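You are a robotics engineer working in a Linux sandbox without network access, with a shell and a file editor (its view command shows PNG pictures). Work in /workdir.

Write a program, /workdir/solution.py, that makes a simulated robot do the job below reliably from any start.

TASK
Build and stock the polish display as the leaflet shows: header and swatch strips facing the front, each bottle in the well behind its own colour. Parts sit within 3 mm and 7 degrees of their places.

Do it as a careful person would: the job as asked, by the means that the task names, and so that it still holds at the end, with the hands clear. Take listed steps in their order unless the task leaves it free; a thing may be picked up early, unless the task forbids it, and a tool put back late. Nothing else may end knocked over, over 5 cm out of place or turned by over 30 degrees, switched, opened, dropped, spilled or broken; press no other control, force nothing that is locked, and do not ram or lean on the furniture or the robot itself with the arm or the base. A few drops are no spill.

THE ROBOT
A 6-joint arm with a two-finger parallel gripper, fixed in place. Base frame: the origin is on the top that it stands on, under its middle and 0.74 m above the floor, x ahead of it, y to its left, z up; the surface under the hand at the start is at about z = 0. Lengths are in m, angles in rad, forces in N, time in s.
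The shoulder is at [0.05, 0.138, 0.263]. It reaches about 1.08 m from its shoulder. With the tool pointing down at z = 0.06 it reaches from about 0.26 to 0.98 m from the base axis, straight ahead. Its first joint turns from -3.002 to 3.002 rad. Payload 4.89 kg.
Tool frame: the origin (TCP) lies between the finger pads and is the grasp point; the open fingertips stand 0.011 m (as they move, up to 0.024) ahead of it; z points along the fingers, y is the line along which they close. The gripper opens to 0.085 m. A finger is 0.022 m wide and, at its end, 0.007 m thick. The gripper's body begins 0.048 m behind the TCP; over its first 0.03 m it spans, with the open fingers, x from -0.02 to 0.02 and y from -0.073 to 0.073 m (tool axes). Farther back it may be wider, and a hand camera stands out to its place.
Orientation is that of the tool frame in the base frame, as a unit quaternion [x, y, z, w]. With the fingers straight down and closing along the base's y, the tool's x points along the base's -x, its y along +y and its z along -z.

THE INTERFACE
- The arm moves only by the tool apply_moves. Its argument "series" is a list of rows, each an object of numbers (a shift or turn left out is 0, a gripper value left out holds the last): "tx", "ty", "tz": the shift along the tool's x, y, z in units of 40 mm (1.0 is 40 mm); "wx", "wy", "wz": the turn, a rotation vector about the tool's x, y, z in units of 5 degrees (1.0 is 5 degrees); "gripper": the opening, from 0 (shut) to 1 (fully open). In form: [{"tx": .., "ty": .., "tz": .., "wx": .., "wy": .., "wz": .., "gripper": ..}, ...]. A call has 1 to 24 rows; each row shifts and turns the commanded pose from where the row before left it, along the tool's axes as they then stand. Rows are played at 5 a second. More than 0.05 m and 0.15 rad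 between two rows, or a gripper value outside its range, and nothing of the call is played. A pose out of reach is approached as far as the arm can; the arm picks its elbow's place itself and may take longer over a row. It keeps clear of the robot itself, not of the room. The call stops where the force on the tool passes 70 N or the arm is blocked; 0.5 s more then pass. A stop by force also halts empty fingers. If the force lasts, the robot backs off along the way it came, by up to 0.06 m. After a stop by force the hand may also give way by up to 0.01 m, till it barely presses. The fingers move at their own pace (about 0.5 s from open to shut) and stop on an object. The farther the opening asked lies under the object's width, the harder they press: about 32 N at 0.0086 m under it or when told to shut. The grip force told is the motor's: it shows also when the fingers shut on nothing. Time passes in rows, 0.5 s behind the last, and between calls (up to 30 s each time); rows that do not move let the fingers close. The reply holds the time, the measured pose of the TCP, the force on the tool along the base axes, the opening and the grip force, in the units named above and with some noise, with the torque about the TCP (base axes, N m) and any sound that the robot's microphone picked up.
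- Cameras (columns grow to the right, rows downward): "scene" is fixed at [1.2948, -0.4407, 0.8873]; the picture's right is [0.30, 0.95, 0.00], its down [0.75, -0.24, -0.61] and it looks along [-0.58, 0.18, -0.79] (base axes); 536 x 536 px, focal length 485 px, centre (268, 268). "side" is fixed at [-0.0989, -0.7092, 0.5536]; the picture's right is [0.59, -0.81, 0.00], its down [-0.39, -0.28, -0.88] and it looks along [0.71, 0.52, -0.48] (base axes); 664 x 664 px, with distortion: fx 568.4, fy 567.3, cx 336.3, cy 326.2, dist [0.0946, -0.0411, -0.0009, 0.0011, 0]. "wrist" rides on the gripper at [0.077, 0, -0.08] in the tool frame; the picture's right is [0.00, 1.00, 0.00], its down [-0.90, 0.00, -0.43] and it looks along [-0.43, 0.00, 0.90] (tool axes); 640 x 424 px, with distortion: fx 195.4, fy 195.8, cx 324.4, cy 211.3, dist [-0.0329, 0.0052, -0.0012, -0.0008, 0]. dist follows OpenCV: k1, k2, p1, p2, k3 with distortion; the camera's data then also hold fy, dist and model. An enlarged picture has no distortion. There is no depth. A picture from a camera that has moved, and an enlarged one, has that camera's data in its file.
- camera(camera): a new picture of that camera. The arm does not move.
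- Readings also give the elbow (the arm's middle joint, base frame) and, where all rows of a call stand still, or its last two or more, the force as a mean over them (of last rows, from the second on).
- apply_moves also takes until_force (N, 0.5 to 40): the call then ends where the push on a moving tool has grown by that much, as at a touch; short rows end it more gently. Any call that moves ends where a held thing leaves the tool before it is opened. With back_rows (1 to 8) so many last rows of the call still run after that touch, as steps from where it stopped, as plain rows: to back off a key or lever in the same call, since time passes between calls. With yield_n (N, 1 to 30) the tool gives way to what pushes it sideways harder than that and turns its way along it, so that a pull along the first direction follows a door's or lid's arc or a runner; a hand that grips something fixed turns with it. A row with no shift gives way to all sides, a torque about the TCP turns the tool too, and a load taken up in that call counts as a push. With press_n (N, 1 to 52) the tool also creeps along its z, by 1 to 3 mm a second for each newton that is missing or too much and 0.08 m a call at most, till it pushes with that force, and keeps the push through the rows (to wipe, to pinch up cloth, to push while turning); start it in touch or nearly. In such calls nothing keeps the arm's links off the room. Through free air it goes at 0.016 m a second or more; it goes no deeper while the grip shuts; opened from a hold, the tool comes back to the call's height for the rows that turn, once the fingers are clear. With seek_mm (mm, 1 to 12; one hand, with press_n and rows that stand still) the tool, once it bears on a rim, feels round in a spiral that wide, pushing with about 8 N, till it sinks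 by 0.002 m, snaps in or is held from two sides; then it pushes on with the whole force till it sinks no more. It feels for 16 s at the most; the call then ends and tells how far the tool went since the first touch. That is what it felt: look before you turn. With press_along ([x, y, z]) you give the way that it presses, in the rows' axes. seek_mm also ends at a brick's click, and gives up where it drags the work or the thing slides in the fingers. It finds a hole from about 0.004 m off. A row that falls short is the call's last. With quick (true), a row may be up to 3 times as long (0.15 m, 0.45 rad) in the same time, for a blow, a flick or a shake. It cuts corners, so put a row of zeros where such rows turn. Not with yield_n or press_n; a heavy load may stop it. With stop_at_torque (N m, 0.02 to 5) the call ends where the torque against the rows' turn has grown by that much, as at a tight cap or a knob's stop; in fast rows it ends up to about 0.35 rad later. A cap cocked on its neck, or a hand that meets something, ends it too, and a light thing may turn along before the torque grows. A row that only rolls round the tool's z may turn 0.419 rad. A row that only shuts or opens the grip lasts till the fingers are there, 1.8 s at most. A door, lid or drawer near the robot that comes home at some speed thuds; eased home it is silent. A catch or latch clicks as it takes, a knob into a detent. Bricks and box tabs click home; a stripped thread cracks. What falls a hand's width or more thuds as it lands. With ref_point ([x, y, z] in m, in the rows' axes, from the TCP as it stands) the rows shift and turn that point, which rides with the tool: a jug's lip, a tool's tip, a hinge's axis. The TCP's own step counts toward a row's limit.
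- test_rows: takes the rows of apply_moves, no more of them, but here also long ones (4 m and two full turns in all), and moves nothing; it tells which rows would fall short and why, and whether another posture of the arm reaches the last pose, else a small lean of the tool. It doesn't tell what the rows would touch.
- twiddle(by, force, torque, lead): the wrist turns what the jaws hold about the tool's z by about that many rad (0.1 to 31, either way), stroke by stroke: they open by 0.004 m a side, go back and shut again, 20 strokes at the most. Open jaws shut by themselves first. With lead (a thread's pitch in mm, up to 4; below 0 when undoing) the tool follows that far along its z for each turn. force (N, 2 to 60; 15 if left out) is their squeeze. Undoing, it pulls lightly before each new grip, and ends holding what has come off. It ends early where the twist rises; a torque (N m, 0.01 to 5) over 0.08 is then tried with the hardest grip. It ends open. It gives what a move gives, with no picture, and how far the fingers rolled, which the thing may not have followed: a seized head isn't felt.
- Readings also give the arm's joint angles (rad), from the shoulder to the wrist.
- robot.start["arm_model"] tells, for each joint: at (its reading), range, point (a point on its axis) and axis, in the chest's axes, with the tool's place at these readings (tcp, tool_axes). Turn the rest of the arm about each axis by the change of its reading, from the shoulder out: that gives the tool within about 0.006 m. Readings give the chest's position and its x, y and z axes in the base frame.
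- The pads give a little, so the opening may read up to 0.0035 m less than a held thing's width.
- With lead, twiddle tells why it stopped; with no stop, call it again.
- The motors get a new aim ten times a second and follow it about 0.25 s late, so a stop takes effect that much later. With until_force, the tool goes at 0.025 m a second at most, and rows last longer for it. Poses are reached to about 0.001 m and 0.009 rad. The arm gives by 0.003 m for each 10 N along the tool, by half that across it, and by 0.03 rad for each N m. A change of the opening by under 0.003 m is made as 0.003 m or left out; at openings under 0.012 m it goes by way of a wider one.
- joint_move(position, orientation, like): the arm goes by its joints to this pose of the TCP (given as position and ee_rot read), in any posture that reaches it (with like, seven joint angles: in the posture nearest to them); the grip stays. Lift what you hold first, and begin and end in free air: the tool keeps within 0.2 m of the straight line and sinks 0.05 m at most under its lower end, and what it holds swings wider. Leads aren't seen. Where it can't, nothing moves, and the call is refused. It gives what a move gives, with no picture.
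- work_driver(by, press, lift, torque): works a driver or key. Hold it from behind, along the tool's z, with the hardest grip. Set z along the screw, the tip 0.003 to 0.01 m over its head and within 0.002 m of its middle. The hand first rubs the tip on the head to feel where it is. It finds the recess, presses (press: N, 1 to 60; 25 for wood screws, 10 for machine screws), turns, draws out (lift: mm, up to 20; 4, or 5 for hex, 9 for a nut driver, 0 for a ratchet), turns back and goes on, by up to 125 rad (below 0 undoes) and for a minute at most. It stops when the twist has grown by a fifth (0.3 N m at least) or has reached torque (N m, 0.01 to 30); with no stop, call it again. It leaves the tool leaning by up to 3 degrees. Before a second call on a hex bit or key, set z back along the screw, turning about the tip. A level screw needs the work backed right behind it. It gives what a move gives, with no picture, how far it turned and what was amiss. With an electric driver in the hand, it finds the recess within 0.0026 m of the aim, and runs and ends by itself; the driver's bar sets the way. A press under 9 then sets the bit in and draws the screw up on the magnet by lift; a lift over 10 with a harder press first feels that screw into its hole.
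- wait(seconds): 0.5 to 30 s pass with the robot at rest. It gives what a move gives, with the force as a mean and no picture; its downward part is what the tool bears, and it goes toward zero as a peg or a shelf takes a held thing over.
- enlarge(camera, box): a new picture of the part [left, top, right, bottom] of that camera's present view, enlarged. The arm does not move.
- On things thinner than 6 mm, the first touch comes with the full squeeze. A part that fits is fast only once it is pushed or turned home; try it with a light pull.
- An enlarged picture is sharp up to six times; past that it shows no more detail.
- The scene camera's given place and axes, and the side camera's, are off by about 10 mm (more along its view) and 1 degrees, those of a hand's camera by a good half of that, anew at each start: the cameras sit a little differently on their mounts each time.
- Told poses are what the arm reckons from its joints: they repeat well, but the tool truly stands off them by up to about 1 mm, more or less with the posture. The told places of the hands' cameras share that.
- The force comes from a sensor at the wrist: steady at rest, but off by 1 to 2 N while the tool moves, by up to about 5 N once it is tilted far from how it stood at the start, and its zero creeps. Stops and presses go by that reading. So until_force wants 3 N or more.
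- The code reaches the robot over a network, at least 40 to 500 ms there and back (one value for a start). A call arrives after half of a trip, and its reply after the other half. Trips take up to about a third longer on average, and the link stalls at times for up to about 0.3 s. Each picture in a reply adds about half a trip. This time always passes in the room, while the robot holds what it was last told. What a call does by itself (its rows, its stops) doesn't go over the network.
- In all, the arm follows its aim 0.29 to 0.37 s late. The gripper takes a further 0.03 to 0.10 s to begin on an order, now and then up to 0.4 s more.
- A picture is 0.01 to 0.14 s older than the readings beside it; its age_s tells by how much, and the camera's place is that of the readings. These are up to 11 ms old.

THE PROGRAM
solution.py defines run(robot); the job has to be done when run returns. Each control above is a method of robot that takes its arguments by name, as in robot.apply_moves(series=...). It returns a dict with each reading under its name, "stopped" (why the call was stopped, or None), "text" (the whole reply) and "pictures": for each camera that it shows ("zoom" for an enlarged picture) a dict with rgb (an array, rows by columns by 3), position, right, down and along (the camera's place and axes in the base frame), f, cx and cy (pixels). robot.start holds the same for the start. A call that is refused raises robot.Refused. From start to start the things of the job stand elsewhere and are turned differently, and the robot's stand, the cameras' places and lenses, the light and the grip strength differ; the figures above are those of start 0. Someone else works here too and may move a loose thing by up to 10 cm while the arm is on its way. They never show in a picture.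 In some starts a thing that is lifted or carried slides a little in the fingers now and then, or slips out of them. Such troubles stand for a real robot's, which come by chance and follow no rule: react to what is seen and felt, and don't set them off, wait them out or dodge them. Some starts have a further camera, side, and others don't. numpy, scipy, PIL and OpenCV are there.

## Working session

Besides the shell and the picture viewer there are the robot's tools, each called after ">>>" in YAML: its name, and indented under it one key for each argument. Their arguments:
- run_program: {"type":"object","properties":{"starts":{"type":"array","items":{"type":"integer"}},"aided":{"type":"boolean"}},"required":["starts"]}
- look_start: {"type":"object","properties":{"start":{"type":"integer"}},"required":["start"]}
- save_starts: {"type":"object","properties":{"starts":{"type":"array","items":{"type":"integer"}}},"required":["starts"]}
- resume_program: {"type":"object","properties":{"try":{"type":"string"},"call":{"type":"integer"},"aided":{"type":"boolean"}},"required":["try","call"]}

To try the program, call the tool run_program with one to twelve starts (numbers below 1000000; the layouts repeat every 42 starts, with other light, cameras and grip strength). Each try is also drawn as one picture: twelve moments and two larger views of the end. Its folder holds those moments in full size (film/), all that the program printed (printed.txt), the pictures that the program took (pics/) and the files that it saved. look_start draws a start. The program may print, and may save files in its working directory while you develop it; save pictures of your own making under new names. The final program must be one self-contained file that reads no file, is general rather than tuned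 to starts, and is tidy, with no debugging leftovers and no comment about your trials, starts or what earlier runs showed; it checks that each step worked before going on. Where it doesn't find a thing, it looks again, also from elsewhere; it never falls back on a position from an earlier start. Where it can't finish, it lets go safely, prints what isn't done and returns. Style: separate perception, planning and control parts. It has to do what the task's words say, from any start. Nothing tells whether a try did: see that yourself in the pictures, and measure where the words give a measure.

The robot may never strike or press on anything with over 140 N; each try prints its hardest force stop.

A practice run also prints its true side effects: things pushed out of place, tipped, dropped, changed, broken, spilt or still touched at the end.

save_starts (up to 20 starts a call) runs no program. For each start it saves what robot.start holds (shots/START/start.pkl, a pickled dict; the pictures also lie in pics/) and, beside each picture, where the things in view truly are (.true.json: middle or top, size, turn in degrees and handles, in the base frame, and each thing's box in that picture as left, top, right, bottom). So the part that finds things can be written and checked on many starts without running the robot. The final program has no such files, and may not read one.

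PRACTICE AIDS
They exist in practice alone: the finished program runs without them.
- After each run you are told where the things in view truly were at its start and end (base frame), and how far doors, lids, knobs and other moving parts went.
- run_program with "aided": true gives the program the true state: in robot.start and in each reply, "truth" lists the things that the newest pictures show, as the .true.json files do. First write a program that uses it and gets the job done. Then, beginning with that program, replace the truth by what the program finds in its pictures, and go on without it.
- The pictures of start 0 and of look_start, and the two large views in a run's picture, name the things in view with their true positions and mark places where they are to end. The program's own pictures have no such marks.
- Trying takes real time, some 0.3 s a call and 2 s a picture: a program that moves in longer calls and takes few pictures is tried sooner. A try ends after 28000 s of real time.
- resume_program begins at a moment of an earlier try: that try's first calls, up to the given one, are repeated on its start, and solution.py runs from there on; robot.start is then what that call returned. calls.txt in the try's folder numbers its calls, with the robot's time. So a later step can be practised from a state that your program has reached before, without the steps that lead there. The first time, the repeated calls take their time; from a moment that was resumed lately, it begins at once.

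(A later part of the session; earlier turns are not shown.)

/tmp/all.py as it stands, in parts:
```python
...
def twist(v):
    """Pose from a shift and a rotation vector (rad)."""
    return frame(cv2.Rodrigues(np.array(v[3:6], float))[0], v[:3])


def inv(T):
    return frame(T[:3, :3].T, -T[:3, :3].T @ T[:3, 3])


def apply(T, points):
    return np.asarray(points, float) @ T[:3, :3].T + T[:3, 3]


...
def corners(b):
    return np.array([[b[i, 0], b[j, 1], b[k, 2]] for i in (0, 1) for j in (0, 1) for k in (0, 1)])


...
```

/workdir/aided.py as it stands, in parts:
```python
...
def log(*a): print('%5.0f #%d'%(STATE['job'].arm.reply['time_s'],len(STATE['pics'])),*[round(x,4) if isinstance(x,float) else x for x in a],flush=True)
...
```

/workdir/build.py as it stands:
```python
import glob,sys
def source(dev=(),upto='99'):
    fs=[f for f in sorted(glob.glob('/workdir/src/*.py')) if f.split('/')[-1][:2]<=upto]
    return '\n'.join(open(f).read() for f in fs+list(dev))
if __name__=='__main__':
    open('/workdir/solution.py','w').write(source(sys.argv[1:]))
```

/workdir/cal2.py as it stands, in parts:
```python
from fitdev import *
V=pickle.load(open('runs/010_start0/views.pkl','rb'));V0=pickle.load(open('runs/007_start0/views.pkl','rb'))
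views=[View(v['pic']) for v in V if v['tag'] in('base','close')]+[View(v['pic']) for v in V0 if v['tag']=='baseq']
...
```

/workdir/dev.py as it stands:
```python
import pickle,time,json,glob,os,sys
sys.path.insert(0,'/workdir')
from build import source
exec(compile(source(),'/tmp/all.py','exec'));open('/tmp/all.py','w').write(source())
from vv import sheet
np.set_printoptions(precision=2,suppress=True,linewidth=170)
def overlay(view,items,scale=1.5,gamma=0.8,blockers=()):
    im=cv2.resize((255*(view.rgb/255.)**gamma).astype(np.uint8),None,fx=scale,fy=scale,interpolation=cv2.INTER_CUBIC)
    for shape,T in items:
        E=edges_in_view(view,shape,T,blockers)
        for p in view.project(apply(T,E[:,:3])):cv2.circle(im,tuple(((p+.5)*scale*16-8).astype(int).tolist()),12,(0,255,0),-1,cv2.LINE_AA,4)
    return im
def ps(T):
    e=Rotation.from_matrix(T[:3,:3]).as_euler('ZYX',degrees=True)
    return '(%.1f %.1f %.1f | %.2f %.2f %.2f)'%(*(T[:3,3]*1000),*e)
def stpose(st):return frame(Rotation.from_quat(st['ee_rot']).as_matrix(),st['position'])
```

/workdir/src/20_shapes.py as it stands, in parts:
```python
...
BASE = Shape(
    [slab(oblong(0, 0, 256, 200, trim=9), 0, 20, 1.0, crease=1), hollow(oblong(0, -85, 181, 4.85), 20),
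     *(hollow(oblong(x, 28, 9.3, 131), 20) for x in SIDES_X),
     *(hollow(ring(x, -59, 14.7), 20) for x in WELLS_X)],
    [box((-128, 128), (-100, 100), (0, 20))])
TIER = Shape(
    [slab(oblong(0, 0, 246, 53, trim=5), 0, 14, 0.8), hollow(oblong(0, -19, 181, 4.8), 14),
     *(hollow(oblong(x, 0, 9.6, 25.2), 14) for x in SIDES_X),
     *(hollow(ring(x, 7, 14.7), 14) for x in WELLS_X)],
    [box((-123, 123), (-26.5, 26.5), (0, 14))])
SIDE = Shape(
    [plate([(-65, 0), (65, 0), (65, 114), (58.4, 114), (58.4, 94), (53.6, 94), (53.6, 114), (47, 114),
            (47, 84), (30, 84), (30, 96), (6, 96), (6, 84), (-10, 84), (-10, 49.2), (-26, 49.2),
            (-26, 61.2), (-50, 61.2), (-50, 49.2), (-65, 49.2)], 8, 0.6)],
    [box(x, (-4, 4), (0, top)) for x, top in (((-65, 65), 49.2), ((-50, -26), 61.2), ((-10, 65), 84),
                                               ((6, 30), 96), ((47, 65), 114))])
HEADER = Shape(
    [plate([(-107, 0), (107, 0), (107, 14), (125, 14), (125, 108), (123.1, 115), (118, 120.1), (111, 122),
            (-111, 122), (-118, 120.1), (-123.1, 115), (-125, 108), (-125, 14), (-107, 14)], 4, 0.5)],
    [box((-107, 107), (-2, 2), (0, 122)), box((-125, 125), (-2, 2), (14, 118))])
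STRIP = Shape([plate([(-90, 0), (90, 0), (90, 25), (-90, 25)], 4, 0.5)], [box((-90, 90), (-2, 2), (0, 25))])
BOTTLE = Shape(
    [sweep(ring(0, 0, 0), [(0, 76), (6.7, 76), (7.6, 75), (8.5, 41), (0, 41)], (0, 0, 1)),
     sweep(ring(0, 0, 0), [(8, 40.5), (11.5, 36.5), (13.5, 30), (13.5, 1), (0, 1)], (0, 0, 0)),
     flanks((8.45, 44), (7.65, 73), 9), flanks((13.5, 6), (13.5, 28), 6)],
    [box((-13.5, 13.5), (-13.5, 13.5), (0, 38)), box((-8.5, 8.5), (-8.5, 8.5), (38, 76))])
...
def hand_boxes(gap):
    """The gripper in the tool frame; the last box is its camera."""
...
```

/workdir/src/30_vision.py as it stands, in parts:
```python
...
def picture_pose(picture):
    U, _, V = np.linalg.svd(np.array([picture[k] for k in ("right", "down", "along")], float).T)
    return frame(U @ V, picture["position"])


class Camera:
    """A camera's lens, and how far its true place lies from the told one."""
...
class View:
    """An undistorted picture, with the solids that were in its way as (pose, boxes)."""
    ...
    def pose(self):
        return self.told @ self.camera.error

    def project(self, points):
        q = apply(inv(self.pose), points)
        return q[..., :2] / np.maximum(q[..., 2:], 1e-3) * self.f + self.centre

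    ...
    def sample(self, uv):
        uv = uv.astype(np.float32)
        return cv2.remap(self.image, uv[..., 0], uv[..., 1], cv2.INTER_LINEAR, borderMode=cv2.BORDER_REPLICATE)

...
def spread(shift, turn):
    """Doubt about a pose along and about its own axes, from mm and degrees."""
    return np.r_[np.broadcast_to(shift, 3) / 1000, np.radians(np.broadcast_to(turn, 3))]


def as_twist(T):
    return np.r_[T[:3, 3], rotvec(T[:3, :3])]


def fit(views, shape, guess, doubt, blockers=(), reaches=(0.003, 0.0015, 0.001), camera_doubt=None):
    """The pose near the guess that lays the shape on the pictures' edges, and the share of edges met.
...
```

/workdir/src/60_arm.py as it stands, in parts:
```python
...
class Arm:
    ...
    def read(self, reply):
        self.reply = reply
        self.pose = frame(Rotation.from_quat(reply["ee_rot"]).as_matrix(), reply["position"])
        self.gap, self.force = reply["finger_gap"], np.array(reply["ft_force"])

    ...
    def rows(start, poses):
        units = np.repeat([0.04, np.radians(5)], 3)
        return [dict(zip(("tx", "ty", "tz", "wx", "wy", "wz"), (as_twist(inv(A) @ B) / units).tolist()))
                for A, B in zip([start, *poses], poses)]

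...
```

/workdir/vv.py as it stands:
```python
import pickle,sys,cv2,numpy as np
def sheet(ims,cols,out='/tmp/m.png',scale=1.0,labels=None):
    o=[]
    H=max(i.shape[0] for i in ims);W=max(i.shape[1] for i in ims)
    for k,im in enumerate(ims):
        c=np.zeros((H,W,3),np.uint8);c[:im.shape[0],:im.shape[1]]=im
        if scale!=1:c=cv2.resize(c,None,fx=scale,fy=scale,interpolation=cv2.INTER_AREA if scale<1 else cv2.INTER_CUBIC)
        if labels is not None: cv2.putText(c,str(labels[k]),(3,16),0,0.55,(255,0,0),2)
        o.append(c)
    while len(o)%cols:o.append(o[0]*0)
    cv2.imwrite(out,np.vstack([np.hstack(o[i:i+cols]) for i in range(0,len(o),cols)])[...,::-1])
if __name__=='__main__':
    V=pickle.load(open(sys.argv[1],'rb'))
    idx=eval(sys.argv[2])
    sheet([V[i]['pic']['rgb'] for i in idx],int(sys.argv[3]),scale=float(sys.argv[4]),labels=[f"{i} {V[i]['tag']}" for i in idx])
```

```bash
cd /workdir; sed 's/stopped in row.*//' runs/013_start0/printed.txt | head -78 | cut -c1-150; ls runs/013_start0/pics | head -5; du -sh runs/013_start0
```

```text
   31 #5 calibrated (625.5 -98.6 -0.5 | 7.1 0.1 0.0) 0.5667 [-1.4  -4.09 -3.78  0.32 -0.74  0.55]
   36 #6 pick side (914.5 -126.4 4.0 | 3.4 0.0 -0.1) (0.6 0.5 0.0 | -0.6 0.0 -0.1) 0.67 tilt (13.8 0.0 97.6 | 0.0 -5.0 180.0)
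   43 #6   gripped 0.0079 31.7 [ 0.3 -0.7  0.5] [ 0.53 -0.01  0.16  0.37  0.05 -0.28]
   46 #6   lifted 0.0079 [-0.5  1.  -1.3] [-0.14, -0.08, -0.02]
   46 #7   in hand (-0.4 0.4 -0.2 | 0.1 -0.1 -0.3) 0.54
   46 #7     truth stepped side [-0.44  0.1   0.67] yaw -0.2 tilt 0
   54 #8   display (-0.4 -0.1 -0.1 | -0.0 -0.0 0.0) 0.5
   54 #9   in hand (0.7 -0.2 0.0 | -0.2 -0.5 -0.0) 0.69
   54 #9     truth stepped side [-1.18 -0.3  -3.06] yaw -0.1 tilt 1
   57 #9   over (0.1 -0.5 18.3 | 0.1 -0.1 0.0) [-0.2  0.2  0. ] [-0.03, -0.03, 0.0]
   59 #9   down False (0.4 -0.2 15.6 | 0.1 -0.1 0.0) [0.2 0.  0.8] [0.0, 0.12, 0.0] 
   63 #9   over (1.4 0.3 17.6 | 0.1 -0.1 0.0) [ 0.2 -0.1 -0.9] [0.03, 0.02, 0.0]
   65 #9   down False (1.1 0.1 14.4 | 0.1 -0.1 0.0) [ 0.4 -0.3  0.4] [0.04, 0.06, 0.0] 
   69 #9   over (-0.8 0.2 17.8 | 0.1 -0.1 0.0) [-0.1  0.6 -0.3] [-0.07, -0.01, 0.0]
   70 #9   down False (-0.4 -0.2 16.9 | 0.1 -0.0 -0.0) [-0.1  0.6 -0.2] [0.08, 0.04, -0.01] 
   74 #9   over (-1.3 1.4 18.3 | 0.1 0.1 -0.0) [ 0.1  0.6 -0.3] [-0.08, 0.02, 0.01]
   76 #9   down False (-0.8 0.8 17.2 | -0.4 0.2 -0.1) [0.5 0.5 0.9] [-0.15, -0.01, 0.03] 
   80 #9   over (-0.4 -0.8 18.2 | 0.1 0.1 -0.0) [ 0.1 -0.1 -0.5] [0.01, 0.03, 0.0]
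   81 #9   down False (0.4 -0.3 15.7 | 0.1 0.0 0.1) [-0.3  0.3 -0.3] [-0.05, 0.09, -0.02] 
   87 #10   seated (0.4 0.4 0.1 | 0.1 -0.0 -0.1) 0.71
   87 #10     truth stepped side [ 0.14 -0.09  0.83] yaw 0.9 tilt 0
   93 #11 pick side (1017.4 -172.6 4.0 | 3.2 -0.0 0.0) (0.5 1.4 -0.0 | -0.8 -0.0 0.0) 0.66 tilt (5.5 0.0 99.1 | 0.0 -25.0 180.0)
  100 #11   gripped 0.0079 31.5 [ 0.2 -0.3 -1.1] [ 0.12  0.59  1.01  0.19  0.07 -0.42]
  102 #11   lifted 0.0079 [-0.1 -0.4 -2.1] [0.06, -0.08, 0.02]
  102 #12   in hand (0.3 0.2 -0.3 | 0.0 -0.0 -0.1) 0.65
  102 #12     truth stepped side [-0.13  0.11  0.21] yaw -0.1 tilt 0
  112 #13   display (-0.8 -0.6 -0.1 | -0.1 0.0 0.0) 0.61
  112 #14   in hand (0.2 -0.1 -0.2 | -0.1 -0.1 0.1) 0.7
  112 #14     truth stepped side [-0.16 -0.36 -0.28] yaw -0.1 tilt 0
  116 #14   over (0.3 0.2 18.0 | 0.1 -0.0 0.0) [0.2 0.4 0.2] [-0.12, 0.05, 0.03]
  118 #14   down False (0.5 -0.1 0.7 | 0.3 -0.2 -0.0) [-0.3  0.2  0.9] [-0.12, -0.11, -0.02] 
  122 #15   seated (0.2 0.2 0.0 | -0.1 0.0 0.2) 0.67
  122 #15     truth stepped side [-0.82 -0.98  0.45] yaw 0.0 tilt 0
  129 #16 pick tier (971.5 -242.8 15.6 | 3.2 0.0 -0.0) (-0.4 1.3 -0.4 | -0.8 0.0 -0.0) 0.64 tilt (-3.6 0.0 23.8 | 0.0 -10.0 180.0)
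  135 #16   gripped 0.0532 31.9 [-0.1  0.9  0.2] [-0.64  0.52 -0.13  0.11 -0.1  -0.22]
  138 #16   lifted 0.0532 [-0.2  0.2 -1.9] [-0.03, -0.03, -0.02]
  138 #17   in hand (0.1 0.7 -0.4 | -0.0 0.2 -0.0) 0.68
  138 #17     truth display tier [0.41 0.25 0.44] yaw 0.8 tilt 0
  144 #18   display (1.4 1.1 0.0 | 0.1 -0.0 0.0) 0.64
  144 #19   in hand (0.3 0.7 -0.3 | 0.0 0.2 -0.0) 0.68
  144 #19     truth display tier [ 0.54 -0.67  0.64] yaw 0.2 tilt 0
  147 #19   over (0.1 0.0 15.5 | -0.3 0.0 -0.2) [ 0.4 -0.5 -1.2] [0.05, 0.09, 0.02]
  150 #19   down False (0.6 0.2 0.2 | 0.0 -0.2 -0.1) [-0.2 -0.1  0.2] [-0.01, -0.2, 0.05] 
  154 #20   seated (0.5 0.7 -0.4 | -0.2 0.1 -0.1) 0.68
  154 #20     truth display tier [0.06 0.18 0.51] yaw -0.1 tilt 0
  160 #21 pick tier (977.0 -325.7 15.7 | 3.2 0.0 -0.0) (0.1 1.3 -0.3 | -0.8 0.0 -0.0) 0.65 tilt (-7.1 0.0 24.7 | 0.0 -20.0 180.0)
  166 #21   gripped 0.0532 31.2 [ 1.   0.3 -0.3] [ 0.41 -0.07  0.51  0.26  0.21 -0.08]
  169 #21   lifted 0.0532 [-0.3 -0.3 -3. ] [0.04, -0.1, 0.0]
  169 #22   in hand (0.2 0.8 -0.9 | 0.1 0.2 -0.0) 0.71
  169 #22     truth display tier [-0.13 -0.4  -0.11] yaw 0.7 tilt 0
  176 #23   display (-0.1 0.4 -0.0 | -0.1 0.0 -0.0) 0.55
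  176 #24   in hand (0.3 0.7 -0.9 | -0.0 0.2 -0.0) 0.66
  176 #24     truth display tier [-0.35 -0.11  0.29] yaw 0.8 tilt 0
  179 #24   over (-0.3 0.3 16.0 | 0.2 0.0 0.1) [ 0.   0.  -1.9] [0.0, 0.01, 0.01]
  182 #24   down False (0.6 -0.1 0.7 | 0.2 -0.1 0.1) [-0.1 -0.2 -0.2] [-0.03, -0.09, 0.0] 
  186 #25   seated (0.2 0.8 -0.3 | 0.0 0.1 -0.1) 0.63
  186 #25     truth display tier [0.02 0.25 0.67] yaw 0.9 tilt 0
  191 #26 pick cream (632.6 -252.5 4.0 | -1.8 -0.0 -0.0) (-0.4 1.5 0.0 | -0.8 -0.0 -0.0) 0.92 tilt (-4.3 0.0 39.3 | 0.0 -10.0 180.0)
  197 #26   gripped 0.004 28.0 [-0.1 -0.3  0.5] [-0.36  0.16 -0.69 -0.08 -0.13  0.13]
  200 #26   lifted 0.004 [ 0.3 -0.3 -0.8] [0.03, 0.03, 0.0]
  200 #27   in hand (0.0 0.3 0.0 | -0.0 -0.0 -0.0) 0.68
  200 #27     truth cream swatch strip [ 0.74 -0.38 -0.2 ] yaw -0.0 tilt 1
  203 #28   display (1.1 0.6 0.1 | 0.0 -0.0 -0.1) 0.54
  203 #29   in hand (0.2 0.3 0.0 | -0.1 -0.0 -0.0) 0.81
  203 #29     truth cream swatch strip [ 0.48 -0.53 -0.33] yaw 0.3 tilt 0
  206 #29   over (-0.1 -0.8 12.1 | 0.2 0.2 0.1) [ 0.3 -0.2 -0.1] [0.02, 0.06, 0.0]
  208 #29   down False (-0.2 -1.1 6.6 | 0.2 0.2 0.1) [ 0.7 -0.3  0.3] [-0.04, 0.04, 0.01] 
  212 #29   over (0.9 1.0 12.3 | 0.1 0.1 -0.4) [ 0.1  0.1 -0.8] [-0.02, 0.01, -0.01]
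  213 #29   down False (0.4 0.9 8.7 | 0.2 -0.0 0.1) [-0.1 -0.7  0.3] [0.05, 0.03, 0.01] 
  217 #29   over (-0.3 0.1 12.2 | -0.4 -0.0 0.1) [ 0.7 -0.2 -1.1] [0.04, 0.07, 0.01]
  219 #29   down False (-0.3 0.4 8.3 | -0.4 -0.0 0.1) [ 0.4 -0.4  0.9] [0.06, 0.05, 0.02] 
  223 #29   over (-0.3 0.2 12.3 | 0.1 0.1 -0.4) [-0.5 -0.1 -0.9] [0.0, -0.09, 0.0]
  225 #29   down False (0.1 -0.4 7.2 | 0.2 0.1 -0.5) [ 0.4 -1.1 -0.3] [-0.03, -0.05, 0.03] 
  228 #29   over (-0.1 -0.0 12.2 | 0.2 -0.0 0.1) [ 0.2  0.2 -0.4] [-0.03, 0.03, -0.02]
  230 #29   down False (-0.2 -1.0 6.7 | 0.3 -0.0 -0.0) [ 0.4 -1.   0.2] [-0.07, 0.03, 0.06] 
  236 #30   seated (-0.4 -1.2 0.0 | 0.0 -0.0 0.1) 0.91
  236 #30     truth cream swatch strip [-0.29 -2.55  1.08] yaw 0.9 tilt 0
  240 #31 pick silver (630.8 -320.2 4.0 | -2.0 -0.0 -0.0) (-0.3 1.8 0.0 | -1.0 -0.0 -0.0) 0.92 tilt (-4.3 0.0 39.3 | 0.0 -10.0 180.0)
000_scene.json
000_scene.png
000_side.json
000_side.png
000_wrist.json
50M	runs/013_start0
```

View /workdir/runs/013_start0/film.png

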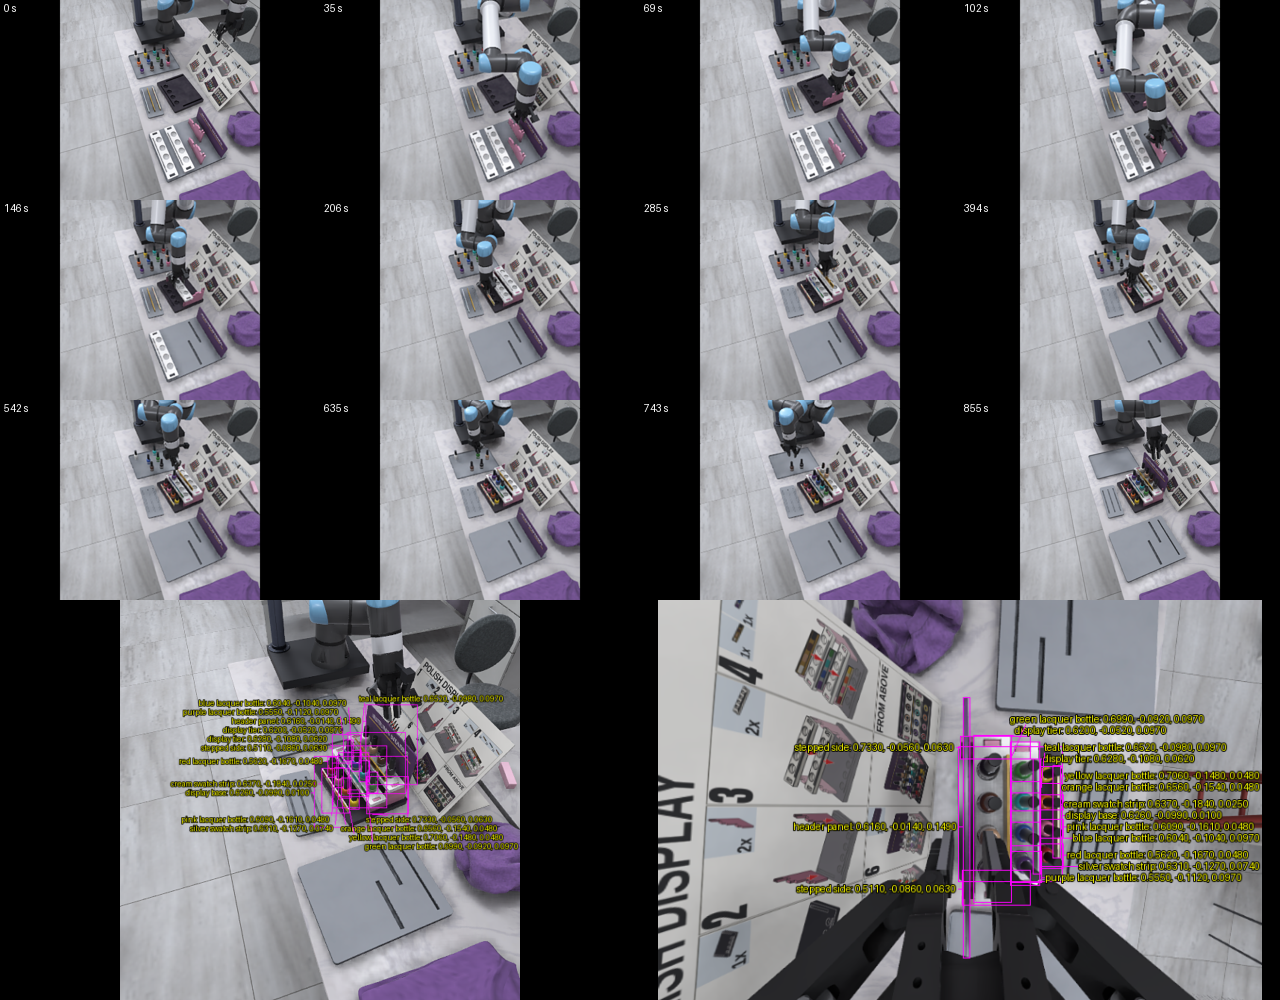

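```bash
cd /workdir; cat >> dev.py <<'E'
SH=dict(base=BASE,side=SIDE,tier=TIER,header=HEADER,cream=STRIP,silver=STRIP,gold=STRIP,strip=STRIP)
def shape_of(n):return SH.get(n.split()[-1],SH.get(n.split()[0],BOTTLE))
class Run:
    def __init__(s,name):
        s.dir=glob.glob(f'/workdir/runs/{name}*')[0];s.log=pickle.load(open(s.dir+'/log.pkl','rb'))
        s.files=sorted(glob.glob(s.dir+'/pics/*zoom*.png'),key=lambda f:int(os.path.basename(f).split('_')[0]))
        s.cams={}
        for f in glob.glob(s.dir+'/pics/000_*.png'):
            n=f.split('_')[-1][:-4];j=json.load(open(f[:-4]+'.json'));j['rgb']=cv2.imread(f)[...,::-1];s.cams[n]=Camera(n,j)
        s.cams['wrist'].error=s.log[-1]['error']
    def view(s,k):
        "k counts from 1"
        L=s.log[k-1];h=hand_boxes(L['gap'])
        return View(s.cams[L['camera']],dict(L['pic'],rgb=cv2.imread(s.files[k-1])[...,::-1].copy()),[(L['tool'],h[:-1] if L['camera']=='wrist' else h)])
E
cat runs/013_start0/pics/000_wrist.json | head -c 400; ls runs/013_start0/pics | sed -n 6,10p
cat > /tmp/t2.py <<'E'
exec(open('/workdir/dev.py').read())
R=Run('013');cam=R.cams['wrist'];print(len(R.files),len(R.log))
U=np.repeat([1e3,57.3],3)
for name,err in(('013',cam.error),('007',twist(np.array([-1.54,-4.57,-3.74,0.23,-0.65,0.28])/U))):
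    cam.error=err;print(name)
    for k in(7,9,12,14,17,19,22,24,27,29,32,34,102,104):
        L=R.log[k-1];G=L['tool']@L['hold']
        T,su=fit([R.view(k)],shape_of(L['held']),G,spread((3,3,1),(0.1,1,3)))
        print(' ',k,L['held'],ps(inv(G)@T),round(su,2))
    B=R.log[5]['parts'][0][1]
    for k in range(1,6):
        T,su=fit([R.view(k)],BASE,B,spread((5,5,.05),(.02,.02,3)));print('  base',ps(T))
V=pickle.load(open('runs/007_start0/views.pkl','rb'))
ims=[v['pic']['rgb'] for v in V if v['tag']=='fingers'][:2]+[R.view(k).rgb for k in(9,19,29,104)]
sheet(ims,3)
E
python /tmp/t2.py
```

```text
{"position": [0.5048, 0.171, 0.3977], "right": [0.0001, 1.0, -0.0006], "down": [0.903, 0.0002, 0.4295], "along": [0.4295, -0.0005, -0.903], "f": 195.4, "cx": 324.4, "cy": 211.3, "fy": 195.8, "dist": [-0.0329, 0.0052, -0.0012, -0.0008, 0], "model": "radial", "age_s": 0.015}000_wrist.png
006_zoom.json
006_zoom.png
011_zoom.json
011_zoom.png
105 105
013
  7 side (-0.3 1.5 -0.2 | -0.57 -0.10 -0.02) 0.54
  9 side (0.7 0.2 -0.0 | -0.57 -0.52 -0.01) 0.7
  12 side (0.4 0.8 -0.3 | -0.35 -0.02 -0.00) 0.66
  14 side (0.2 0.1 -0.2 | -0.46 -0.10 0.00) 0.71
  17 tier (0.1 0.9 -0.3 | -0.18 0.18 0.00) 0.69
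  19 tier (0.3 0.9 -0.2 | -0.10 0.22 0.00) 0.68
  22 tier (0.2 1.0 -0.7 | -0.00 0.31 0.00) 0.71
  24 tier (0.3 0.9 -0.7 | -0.15 0.26 0.00) 0.66
  27 cream (0.0 1.1 -0.0 | -0.73 0.01 -0.00) 0.87
  29 cream (0.1 0.7 0.0 | -0.53 -0.02 -0.00) 0.89
  32 silver (0.2 0.9 -0.0 | -0.78 0.03 -0.00) 0.79
  34 silver (-0.0 0.6 -0.0 | -0.42 0.01 -0.00) 0.67
  102 header (-0.0 1.5 -0.0 | -0.65 0.04 -0.00) 0.72
  104 header (-0.0 1.3 -0.0 | -0.60 0.04 -0.00) 0.79
  base (625.6 -98.7 -0.6 | 7.18 0.13 0.03)
  base (625.5 -98.6 -0.5 | 7.11 0.12 0.02)
  base (625.5 -98.7 -0.6 | 7.11 0.13 0.02)
  base (625.6 -98.4 -0.6 | 7.16 0.13 0.02)
  base (625.3 -98.7 -0.5 | 7.09 0.13 0.02)
007
  7 side (-0.1 1.3 -0.2 | -0.32 -0.01 -0.02) 0.53
  9 side (0.8 -0.2 -0.0 | -0.19 -0.44 -0.01) 0.7
  12 side (0.6 0.5 -0.3 | -0.05 0.05 -0.00) 0.67
  14 side (0.4 -0.2 -0.2 | -0.17 -0.05 0.00) 0.72
  17 tier (0.4 0.7 -0.4 | 0.10 0.26 0.00) 0.69
  19 tier (0.5 0.7 -0.3 | 0.17 0.30 0.00) 0.68
  22 tier (0.4 0.8 -0.8 | 0.27 0.38 0.00) 0.7
  24 tier (0.6 0.7 -0.8 | 0.12 0.33 0.00) 0.66
  27 cream (0.2 0.9 -0.0 | -0.48 0.01 -0.00) 0.86
  29 cream (0.4 0.5 0.0 | -0.26 -0.02 -0.00) 0.89
  32 silver (0.4 0.7 -0.0 | -0.52 0.03 -0.00) 0.79
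  34 silver (0.2 0.5 -0.0 | -0.18 0.02 -0.00) 0.67
  102 header (0.0 1.2 -0.0 | -0.29 0.04 -0.00) 0.71
  104 header (-0.0 1.1 -0.1 | -0.35 0.04 -0.00) 0.79
  base (625.6 -98.8 -0.6 | 7.46 0.13 0.03)
  base (625.5 -98.5 -0.5 | 7.42 0.12 0.03)
  base (625.7 -98.7 -0.6 | 7.41 0.13 0.02)
  base (625.6 -98.5 -0.6 | 7.45 0.12 0.02)
  base (625.2 -98.6 -0.5 | 7.38 0.13 0.03)
```

View /tmp/m.png

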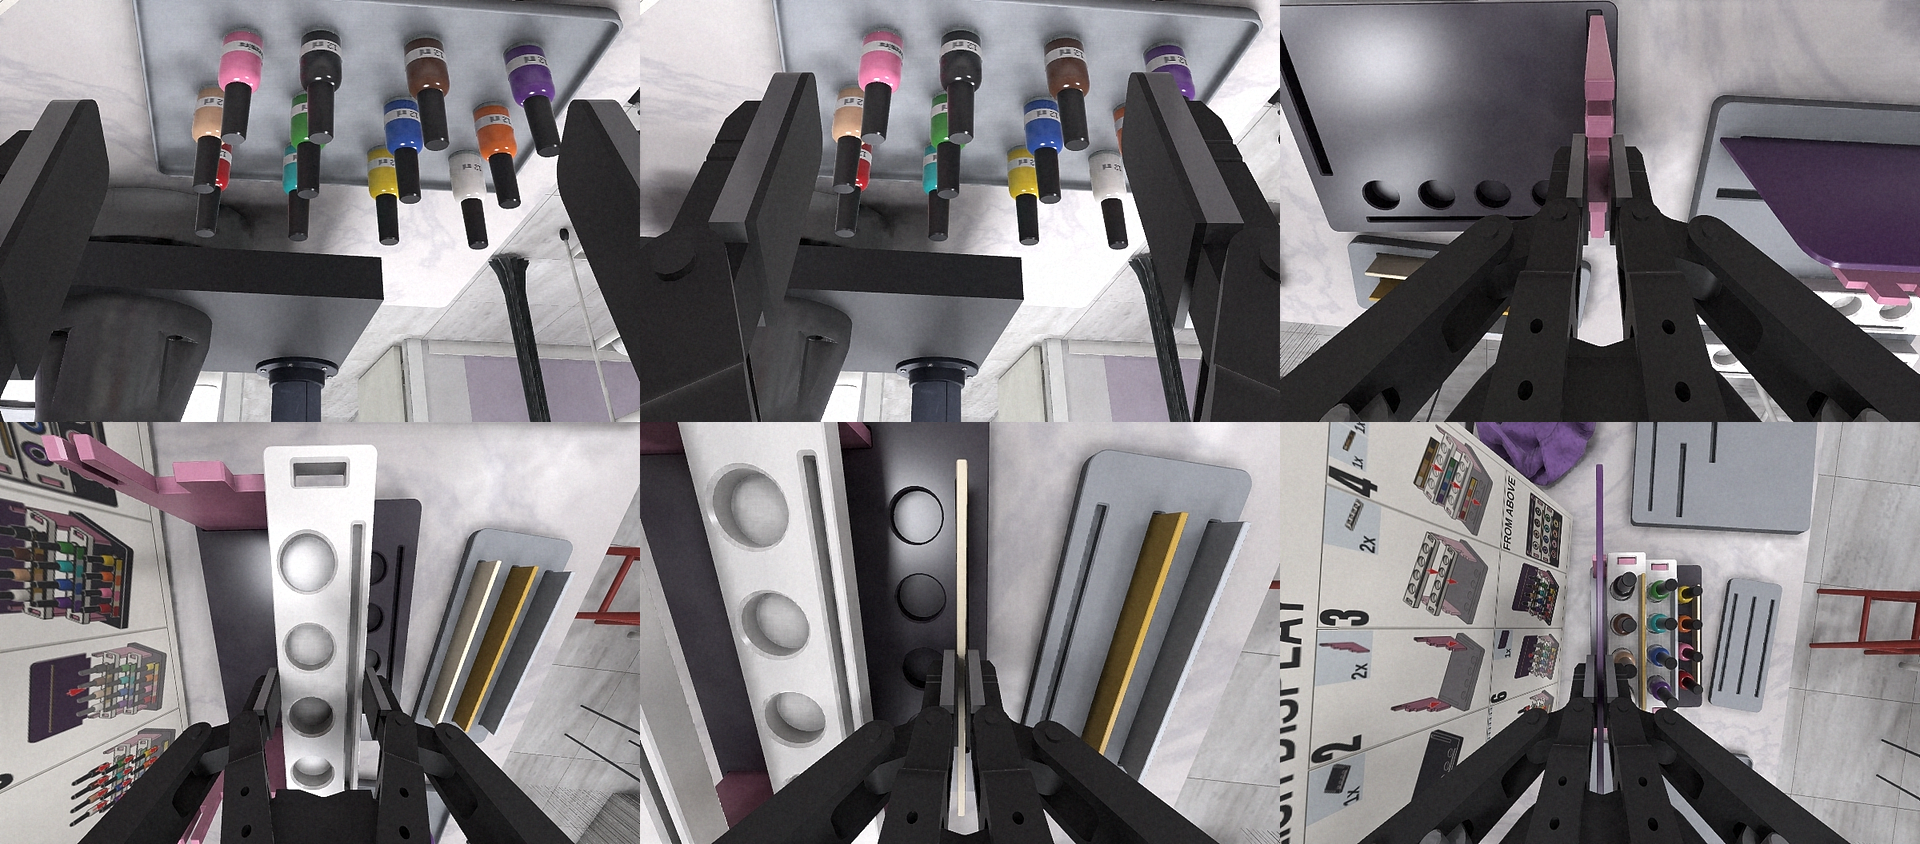

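```bash
cd /workdir; cat >> dev.py <<'E'
def crop(view,items,pts,scale=4,gamma=0.8,blockers=()):
    uv=view.project(pts);lo=np.clip(uv.min(0),0,view.size).astype(int);hi=np.clip(uv.max(0),0,view.size).astype(int)
    return overlay(view,items,scale,gamma,blockers)[lo[1]*scale:hi[1]*scale,lo[0]*scale:hi[0]*scale]
def strip_of(ims,out='/tmp/m.png'):
    H=max(i.shape[0] for i in ims)
    cv2.imwrite(out,np.hstack([np.pad(i,((0,H-i.shape[0]),(0,6),(0,0))) for i in ims])[...,::-1])
E
cat > /tmp/t2.py <<'E'
exec(open('/workdir/dev.py').read())
R=Run('013');ims=[]
for k in(6,7,9,12,14):
    L=R.log[k-1];G=L['tool']@L['hold'] if L['held'] else R.log[k]['parts'][1][1]
    if k==6:G=L['parts'][1][1]
    v=R.view(k);T,su=fit([v],SIDE,G,spread((3,3,1),(0.1,1,3)))
    ims.append(crop(v,[(SIDE,T)],apply(T,corners(SIDE.bounds*[1.1,2,1])),4))
strip_of(ims)
E
python /tmp/t2.py
```

```text
(no output)
```

View /tmp/m.png

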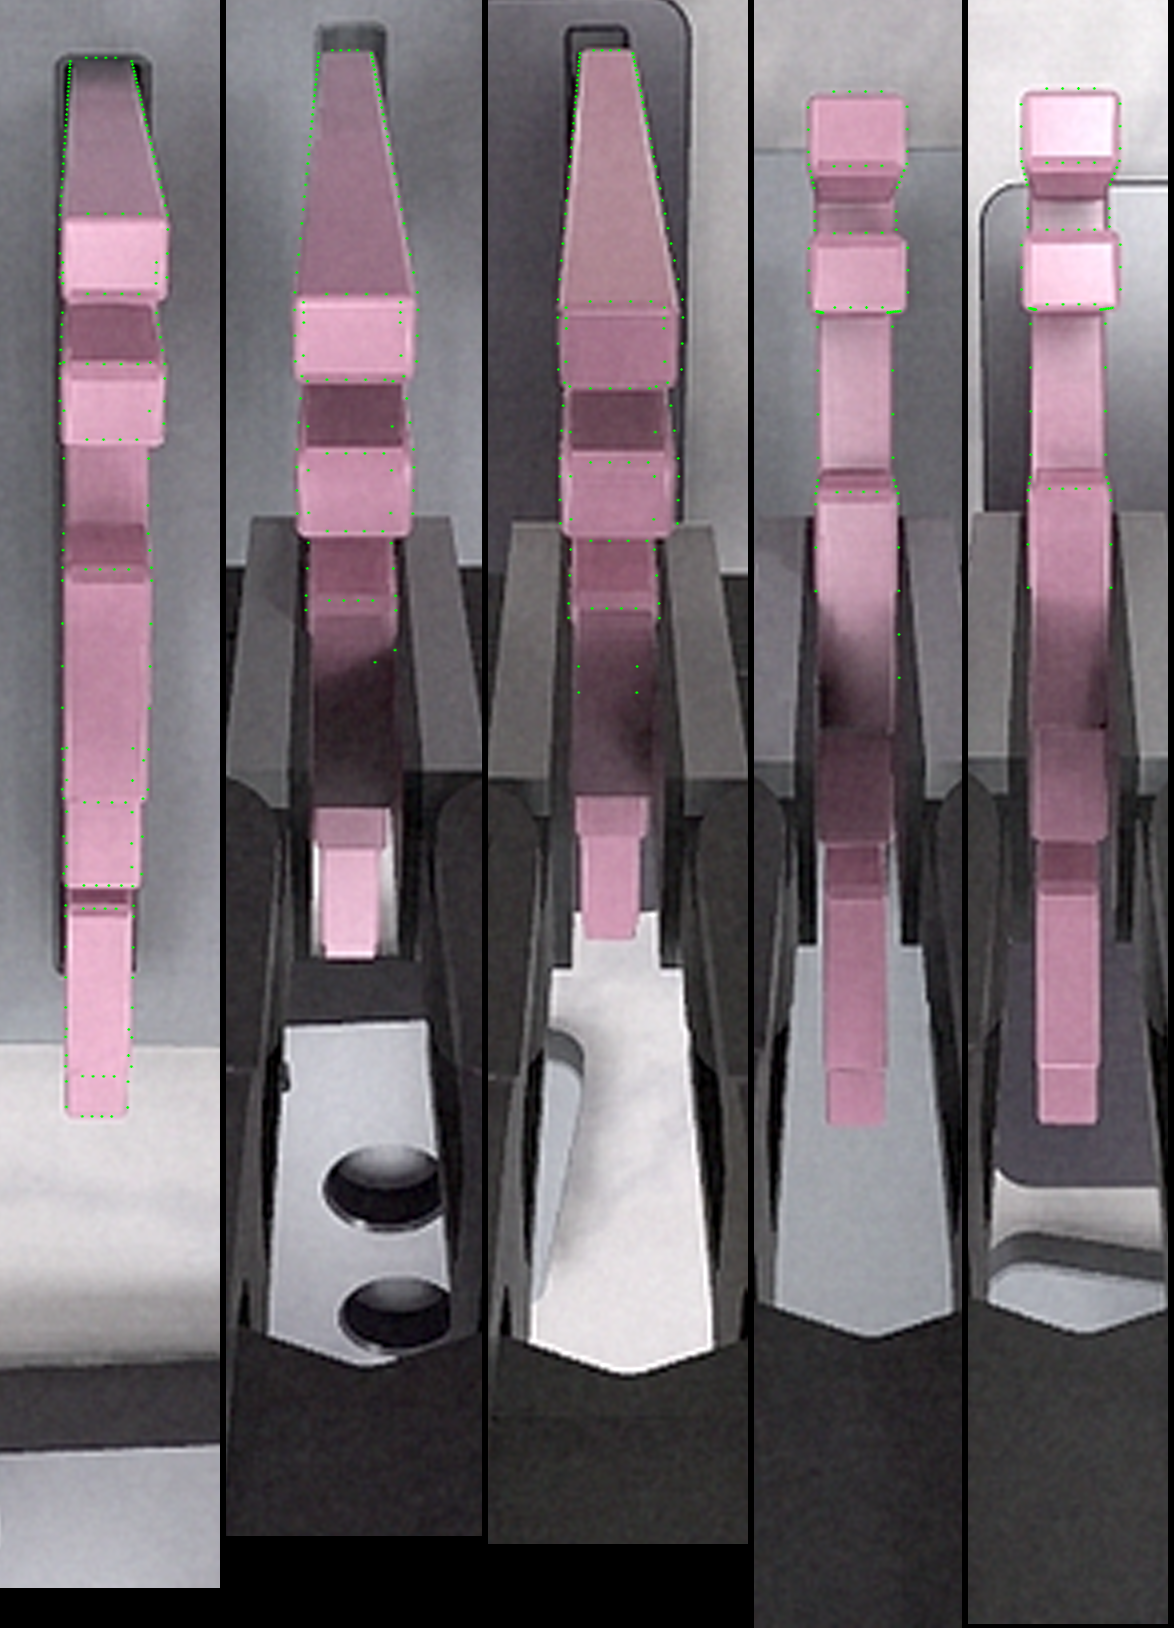

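```bash
cd /workdir; cat > /tmp/t2.py <<'E'
exec(open('/workdir/dev.py').read())
R=Run('013')
U=np.repeat([1e3,57.3],3)
M=[inv(L['tool'])@picture_pose(L['pic']) for L in R.log]
D=np.array([as_twist(inv(M[0])@m)*U for m in M]);print(D.mean(0),D.std(0),np.abs(D-D.mean(0)).max(0))
for k in(7,9,12,14,27,29):
    v=R.view(k);L=R.log[k-1];print(k,D[k-1],L['pic']['f'],L['pic']['cx'],L['pic']['cy'],L['pic'].get('age_s'))
# rectify the fingers on the plane x=+11 of the tool frame
ims=[]
for k in(7,9,12,14,27,29,32,34,102,104):
    v=R.view(k);L=R.log[k-1];Tt=v.told@inv(M[0])
    y,z=np.meshgrid(np.arange(-14,14,0.16),np.arange(32,-20,-0.16))
    im=v.sample(v.project(apply(Tt,np.stack([0*y+11,y,z],-1)/1000)))
    im=(255*np.clip(im*1.5,0,1)**0.7).astype(np.uint8);im[::2,int(14/0.16)]=(0,255,0);ims.append(im)
strip_of(ims)
E
python /tmp/t2.py
```

```text
[-0.57 -0.6  -0.42  0.01 -0.06 -0.01] [0.63 0.45 0.21 0.06 0.05 0.04] [1.09 0.85 0.59 0.13 0.13 0.11]
7 [-1.05 -0.66 -1.02  0.07 -0.1  -0.07] 299.4 311.4 83.3 0.034
9 [ 0.03 -0.56 -0.52  0.03 -0.01 -0.05] 299.4 311.4 83.3 0.018
12 [-0.77 -1.21 -0.27 -0.03 -0.03 -0.02] 288.9 311.7 95.3 0.02
14 [ 0.17 -0.64 -0.42  0.14 -0.07 -0.03] 288.9 311.7 95.3 0.03
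27 [-0.82 -1.15 -0.41  0.01 -0.09  0.08] 261.4 315.4 183.3 0.044
29 [-0.63 -1.34 -0.48 -0.08 -0.1  -0.05] 261.4 315.4 183.3 0.033
```

View /tmp/m.png

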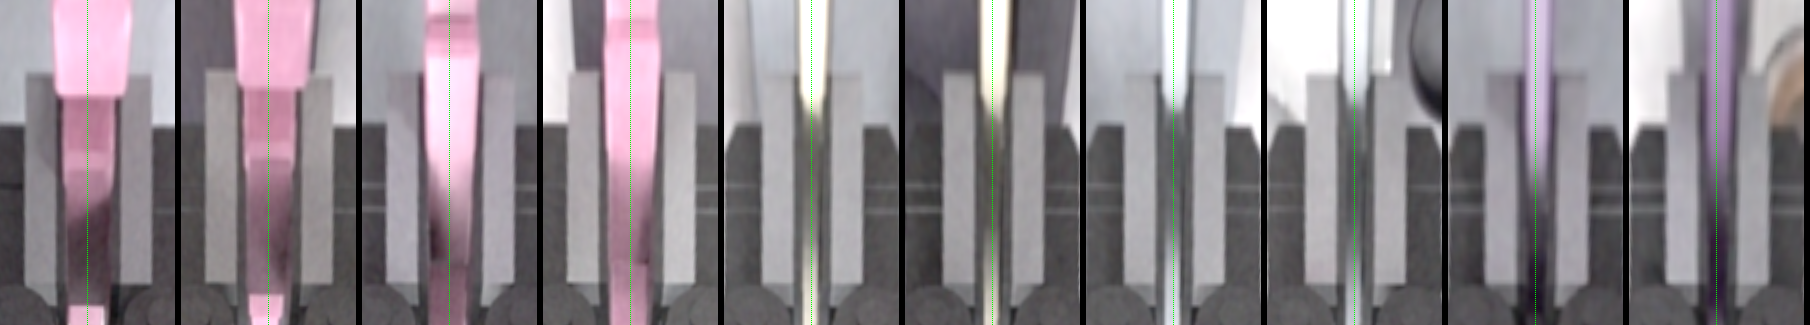

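```bash
cd /workdir; cat > /tmp/t2.py <<'E'
exec(open('/workdir/dev.py').read())
def an(tools,cams):
    A=np.vstack([np.c_[t[:3,:3],np.eye(3)] for t in tools]);b=np.concatenate([(c-t)[:3,3] for c,t in zip(cams,tools)])
    x=np.linalg.lstsq(A,b,rcond=None)[0];r=(A@x-b).reshape(-1,3)*1000
    print(x*1000,r.std(0),np.abs(r).max(0));return x,r
R=Run('013');tools=[L['tool'] for L in R.log];cams=[picture_pose(L['pic']) for L in R.log]
x,r=an(tools,cams)
for k in range(0,105,6):print(k,ps(tools[k]),((cams[k]-tools[k])[:3,3]-tools[k][:3,:3]@[.077,0,-.08])*1000)
for d in['007_start0','010_start9','010_start17','010_start28','010_start33']:
    V=pickle.load(open(f'runs/{d}/views.pkl','rb'));an([stpose(v['st']) for v in V],[picture_pose(v['pic']) for v in V])
o=[]
for i in range(4,20):
    s=pickle.load(open(f'shots/{i}/start.pkl','rb'));T=stpose(s);C=picture_pose(s['pictures']['wrist']);print(i,(inv(T)@C)[:3,3]*1000,np.array(s['position'])*1000-(np.array(s['arm_model']['tcp'])+s['chest position'])*1000)
E
python /tmp/t2.py
```

```text
[ 76.88  -0.05 -79.84   0.69   0.33  -0.06] [0.15 0.16 0.17] [0.42 0.38 0.51]
0 (667.7 -107.9 208.7 | 169.90 0.01 -179.89) [ 0.79  0.34 -0.39]
6 (928.9 -125.4 130.8 | 3.20 -4.94 -179.79) [0.26 0.59 0.27]
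12 (510.0 -80.9 139.5 | 97.02 -25.15 -179.82) [ 0.62  0.23 -0.24]
18 (621.2 -109.9 110.2 | 6.79 -9.77 180.00) [ 0.62  0.53 -0.1 ]
24 (614.1 -53.1 164.6 | 7.20 -20.20 -179.88) [ 0.68  0.17 -0.26]
30 (626.1 -321.5 77.2 | -1.31 -9.86 -179.54) [ 0.17  0.45 -0.01]
36 (627.6 -285.3 73.0 | -2.52 -10.10 179.88) [ 0.58  0.25 -0.06]
42 (563.3 -175.3 115.9 | 97.54 -29.57 -179.98) [ 0.58  0.44 -0.58]
48 (609.4 -154.5 114.0 | -82.97 -10.22 179.70) [ 0.75  0.16 -0.3 ]
54 (656.4 -149.3 147.6 | -83.19 -10.26 -179.63) [ 0.62  0.44 -0.24]
60 (376.3 -278.8 129.1 | 119.87 -10.08 180.00) [ 0.58  0.2  -0.24]
66 (296.0 -208.6 108.3 | 120.28 -10.02 -179.94) [ 0.54  0.09 -0.28]
72 (650.2 -92.4 164.2 | -83.35 -20.37 179.63) [ 0.65  0.28 -0.4 ]
78 (698.1 -86.8 162.6 | -82.89 -10.64 179.74) [ 0.61  0.6  -0.44]
84 (547.3 -50.2 217.1 | -82.82 -10.31 179.76) [ 0.38  0.32 -0.29]
90 (374.4 -206.3 129.9 | 134.65 -9.98 179.94) [ 0.82  0.47 -0.13]
96 (372.9 -134.5 108.3 | 134.55 -10.27 179.82) [ 0.53  0.35 -0.35]
102 (605.7 -14.7 265.4 | 7.29 -24.53 179.94) [ 0.57  0.74 -0.35]
[ 76.94  -0.04 -80.04   0.68   0.37  -0.24] [0.16 0.16 0.15] [0.45 0.41 0.3 ]
[ 38.73   0.15 -40.02   2.7  -55.1    7.65] [0. 0. 0.] [0. 0. 0.]
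[ 38.54  -0.21 -40.09  40.05 -37.82   7.65] [0.   0.05 0.  ] [0.   0.07 0.  ]
[ 38.43  -0.11 -40.14   0.25 -55.02   7.85] [0.   0.05 0.  ] [0.   0.07 0.  ]
[ 38.56   0.63 -39.94   0.35 -54.95   7.93] [0.   0.   0.05] [0.   0.   0.07]
4 [ 77.1  -0.7 -79.7] [-0.1  0.1 -0.3]
5 [ 77.   -0.8 -79.7] [ 0.2 -0.1 -0.1]
6 [ 77.6  -0.6 -79.9] [ 0.1 -0.1 -0. ]
7 [ 76.1    0.65 -80.1 ] [ 0.  -0.1 -0.2]
8 [ 76.    -0.15 -79.6 ] [-0.1  0.  -0.1]
9 [ 77.3  -0.5 -80. ] [ 0.1 -0.2 -0.2]
10 [ 77.8    0.06 -79.6 ] [ 0.1 -0.1  0. ]
11 [ 76.3   -1.06 -79.8 ] [-0.2 -0.1  0.1]
12 [ 77.7    0.66 -79.7 ] [ 0.  -0.1 -0.1]
13 [ 77.3   0.8 -79.8] [ 0.  -0.1 -0. ]
14 [ 76.84  -0.96 -79.95] [ 0.2  0.1 -0.1]
15 [ 77.6  -0.1 -79.6] [ 0.  -0.1  0. ]
16 [ 77.5   0.5 -79.8] [-0.1 -0.1 -0.1]
17 [ 76.5   0.  -79.7] [0.  0.2 0. ]
18 [ 77.2  -0.9 -79.8] [ 0.   0.2 -0.1]
19 [ 76.5    0.75 -79.7 ] [-0.1  0.3 -0. ]
```

```bash
cd /workdir; cat > /tmp/t2.py <<'E'
exec(open('/workdir/dev.py').read())
V=pickle.load(open('runs/010_start0/views.pkl','rb'));s=pickle.load(open('shots/0/start.pkl','rb'))
cam=Camera('wrist',s['pictures']['wrist']);cam.error=twist(np.array([-1.54,-4.57,-3.74,0.23,-0.65,0.28])/np.repeat([1e3,57.3],3))
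print([v['tag'] for v in V])
v=View(cam,[v for v in V if v['tag']=='strips'][0]['pic']);rows=[]
for y in(-.2536,-.2876,-.3216):
    T,su=fit([v],STRIP,pose((.6335+(y+.2536)*.026,y,.004),-1.4),spread((5,5,.1),(.1,.1,2)));print(ps(T),su)
    x,z=np.meshgrid(np.arange(-95,95,0.2),np.arange(28,0,-0.2))
    im=(v.sample(v.project(apply(T,np.stack([x,0*x-2,z],-1)/1000)))*255).astype(np.uint8);im[15::25,25::50]=(0,255,0);rows.append(im)
strip_of([v.rgb,np.vstack(rows)])
E
python /tmp/t2.py
```

```text
['strips', 'leaf', 'full', 'close', 'base', 'close', 'base', 'close', 'base', 'close', 'base', 'close', 'base', 'close', 'base', 'close', 'base', 'close', 'base', 'close', 'base', 'bottle', 'grip', 'grip', 'grip', 'grip', 'grip', 'arm']
(632.8 -253.4 4.0 | -1.66 0.00 -0.00) 0.6360086717854024
(632.2 -287.2 4.0 | -1.51 0.00 -0.00) 0.6518030256987044
(631.4 -321.0 4.0 | -1.44 0.00 0.01) 0.5603689131222754
```

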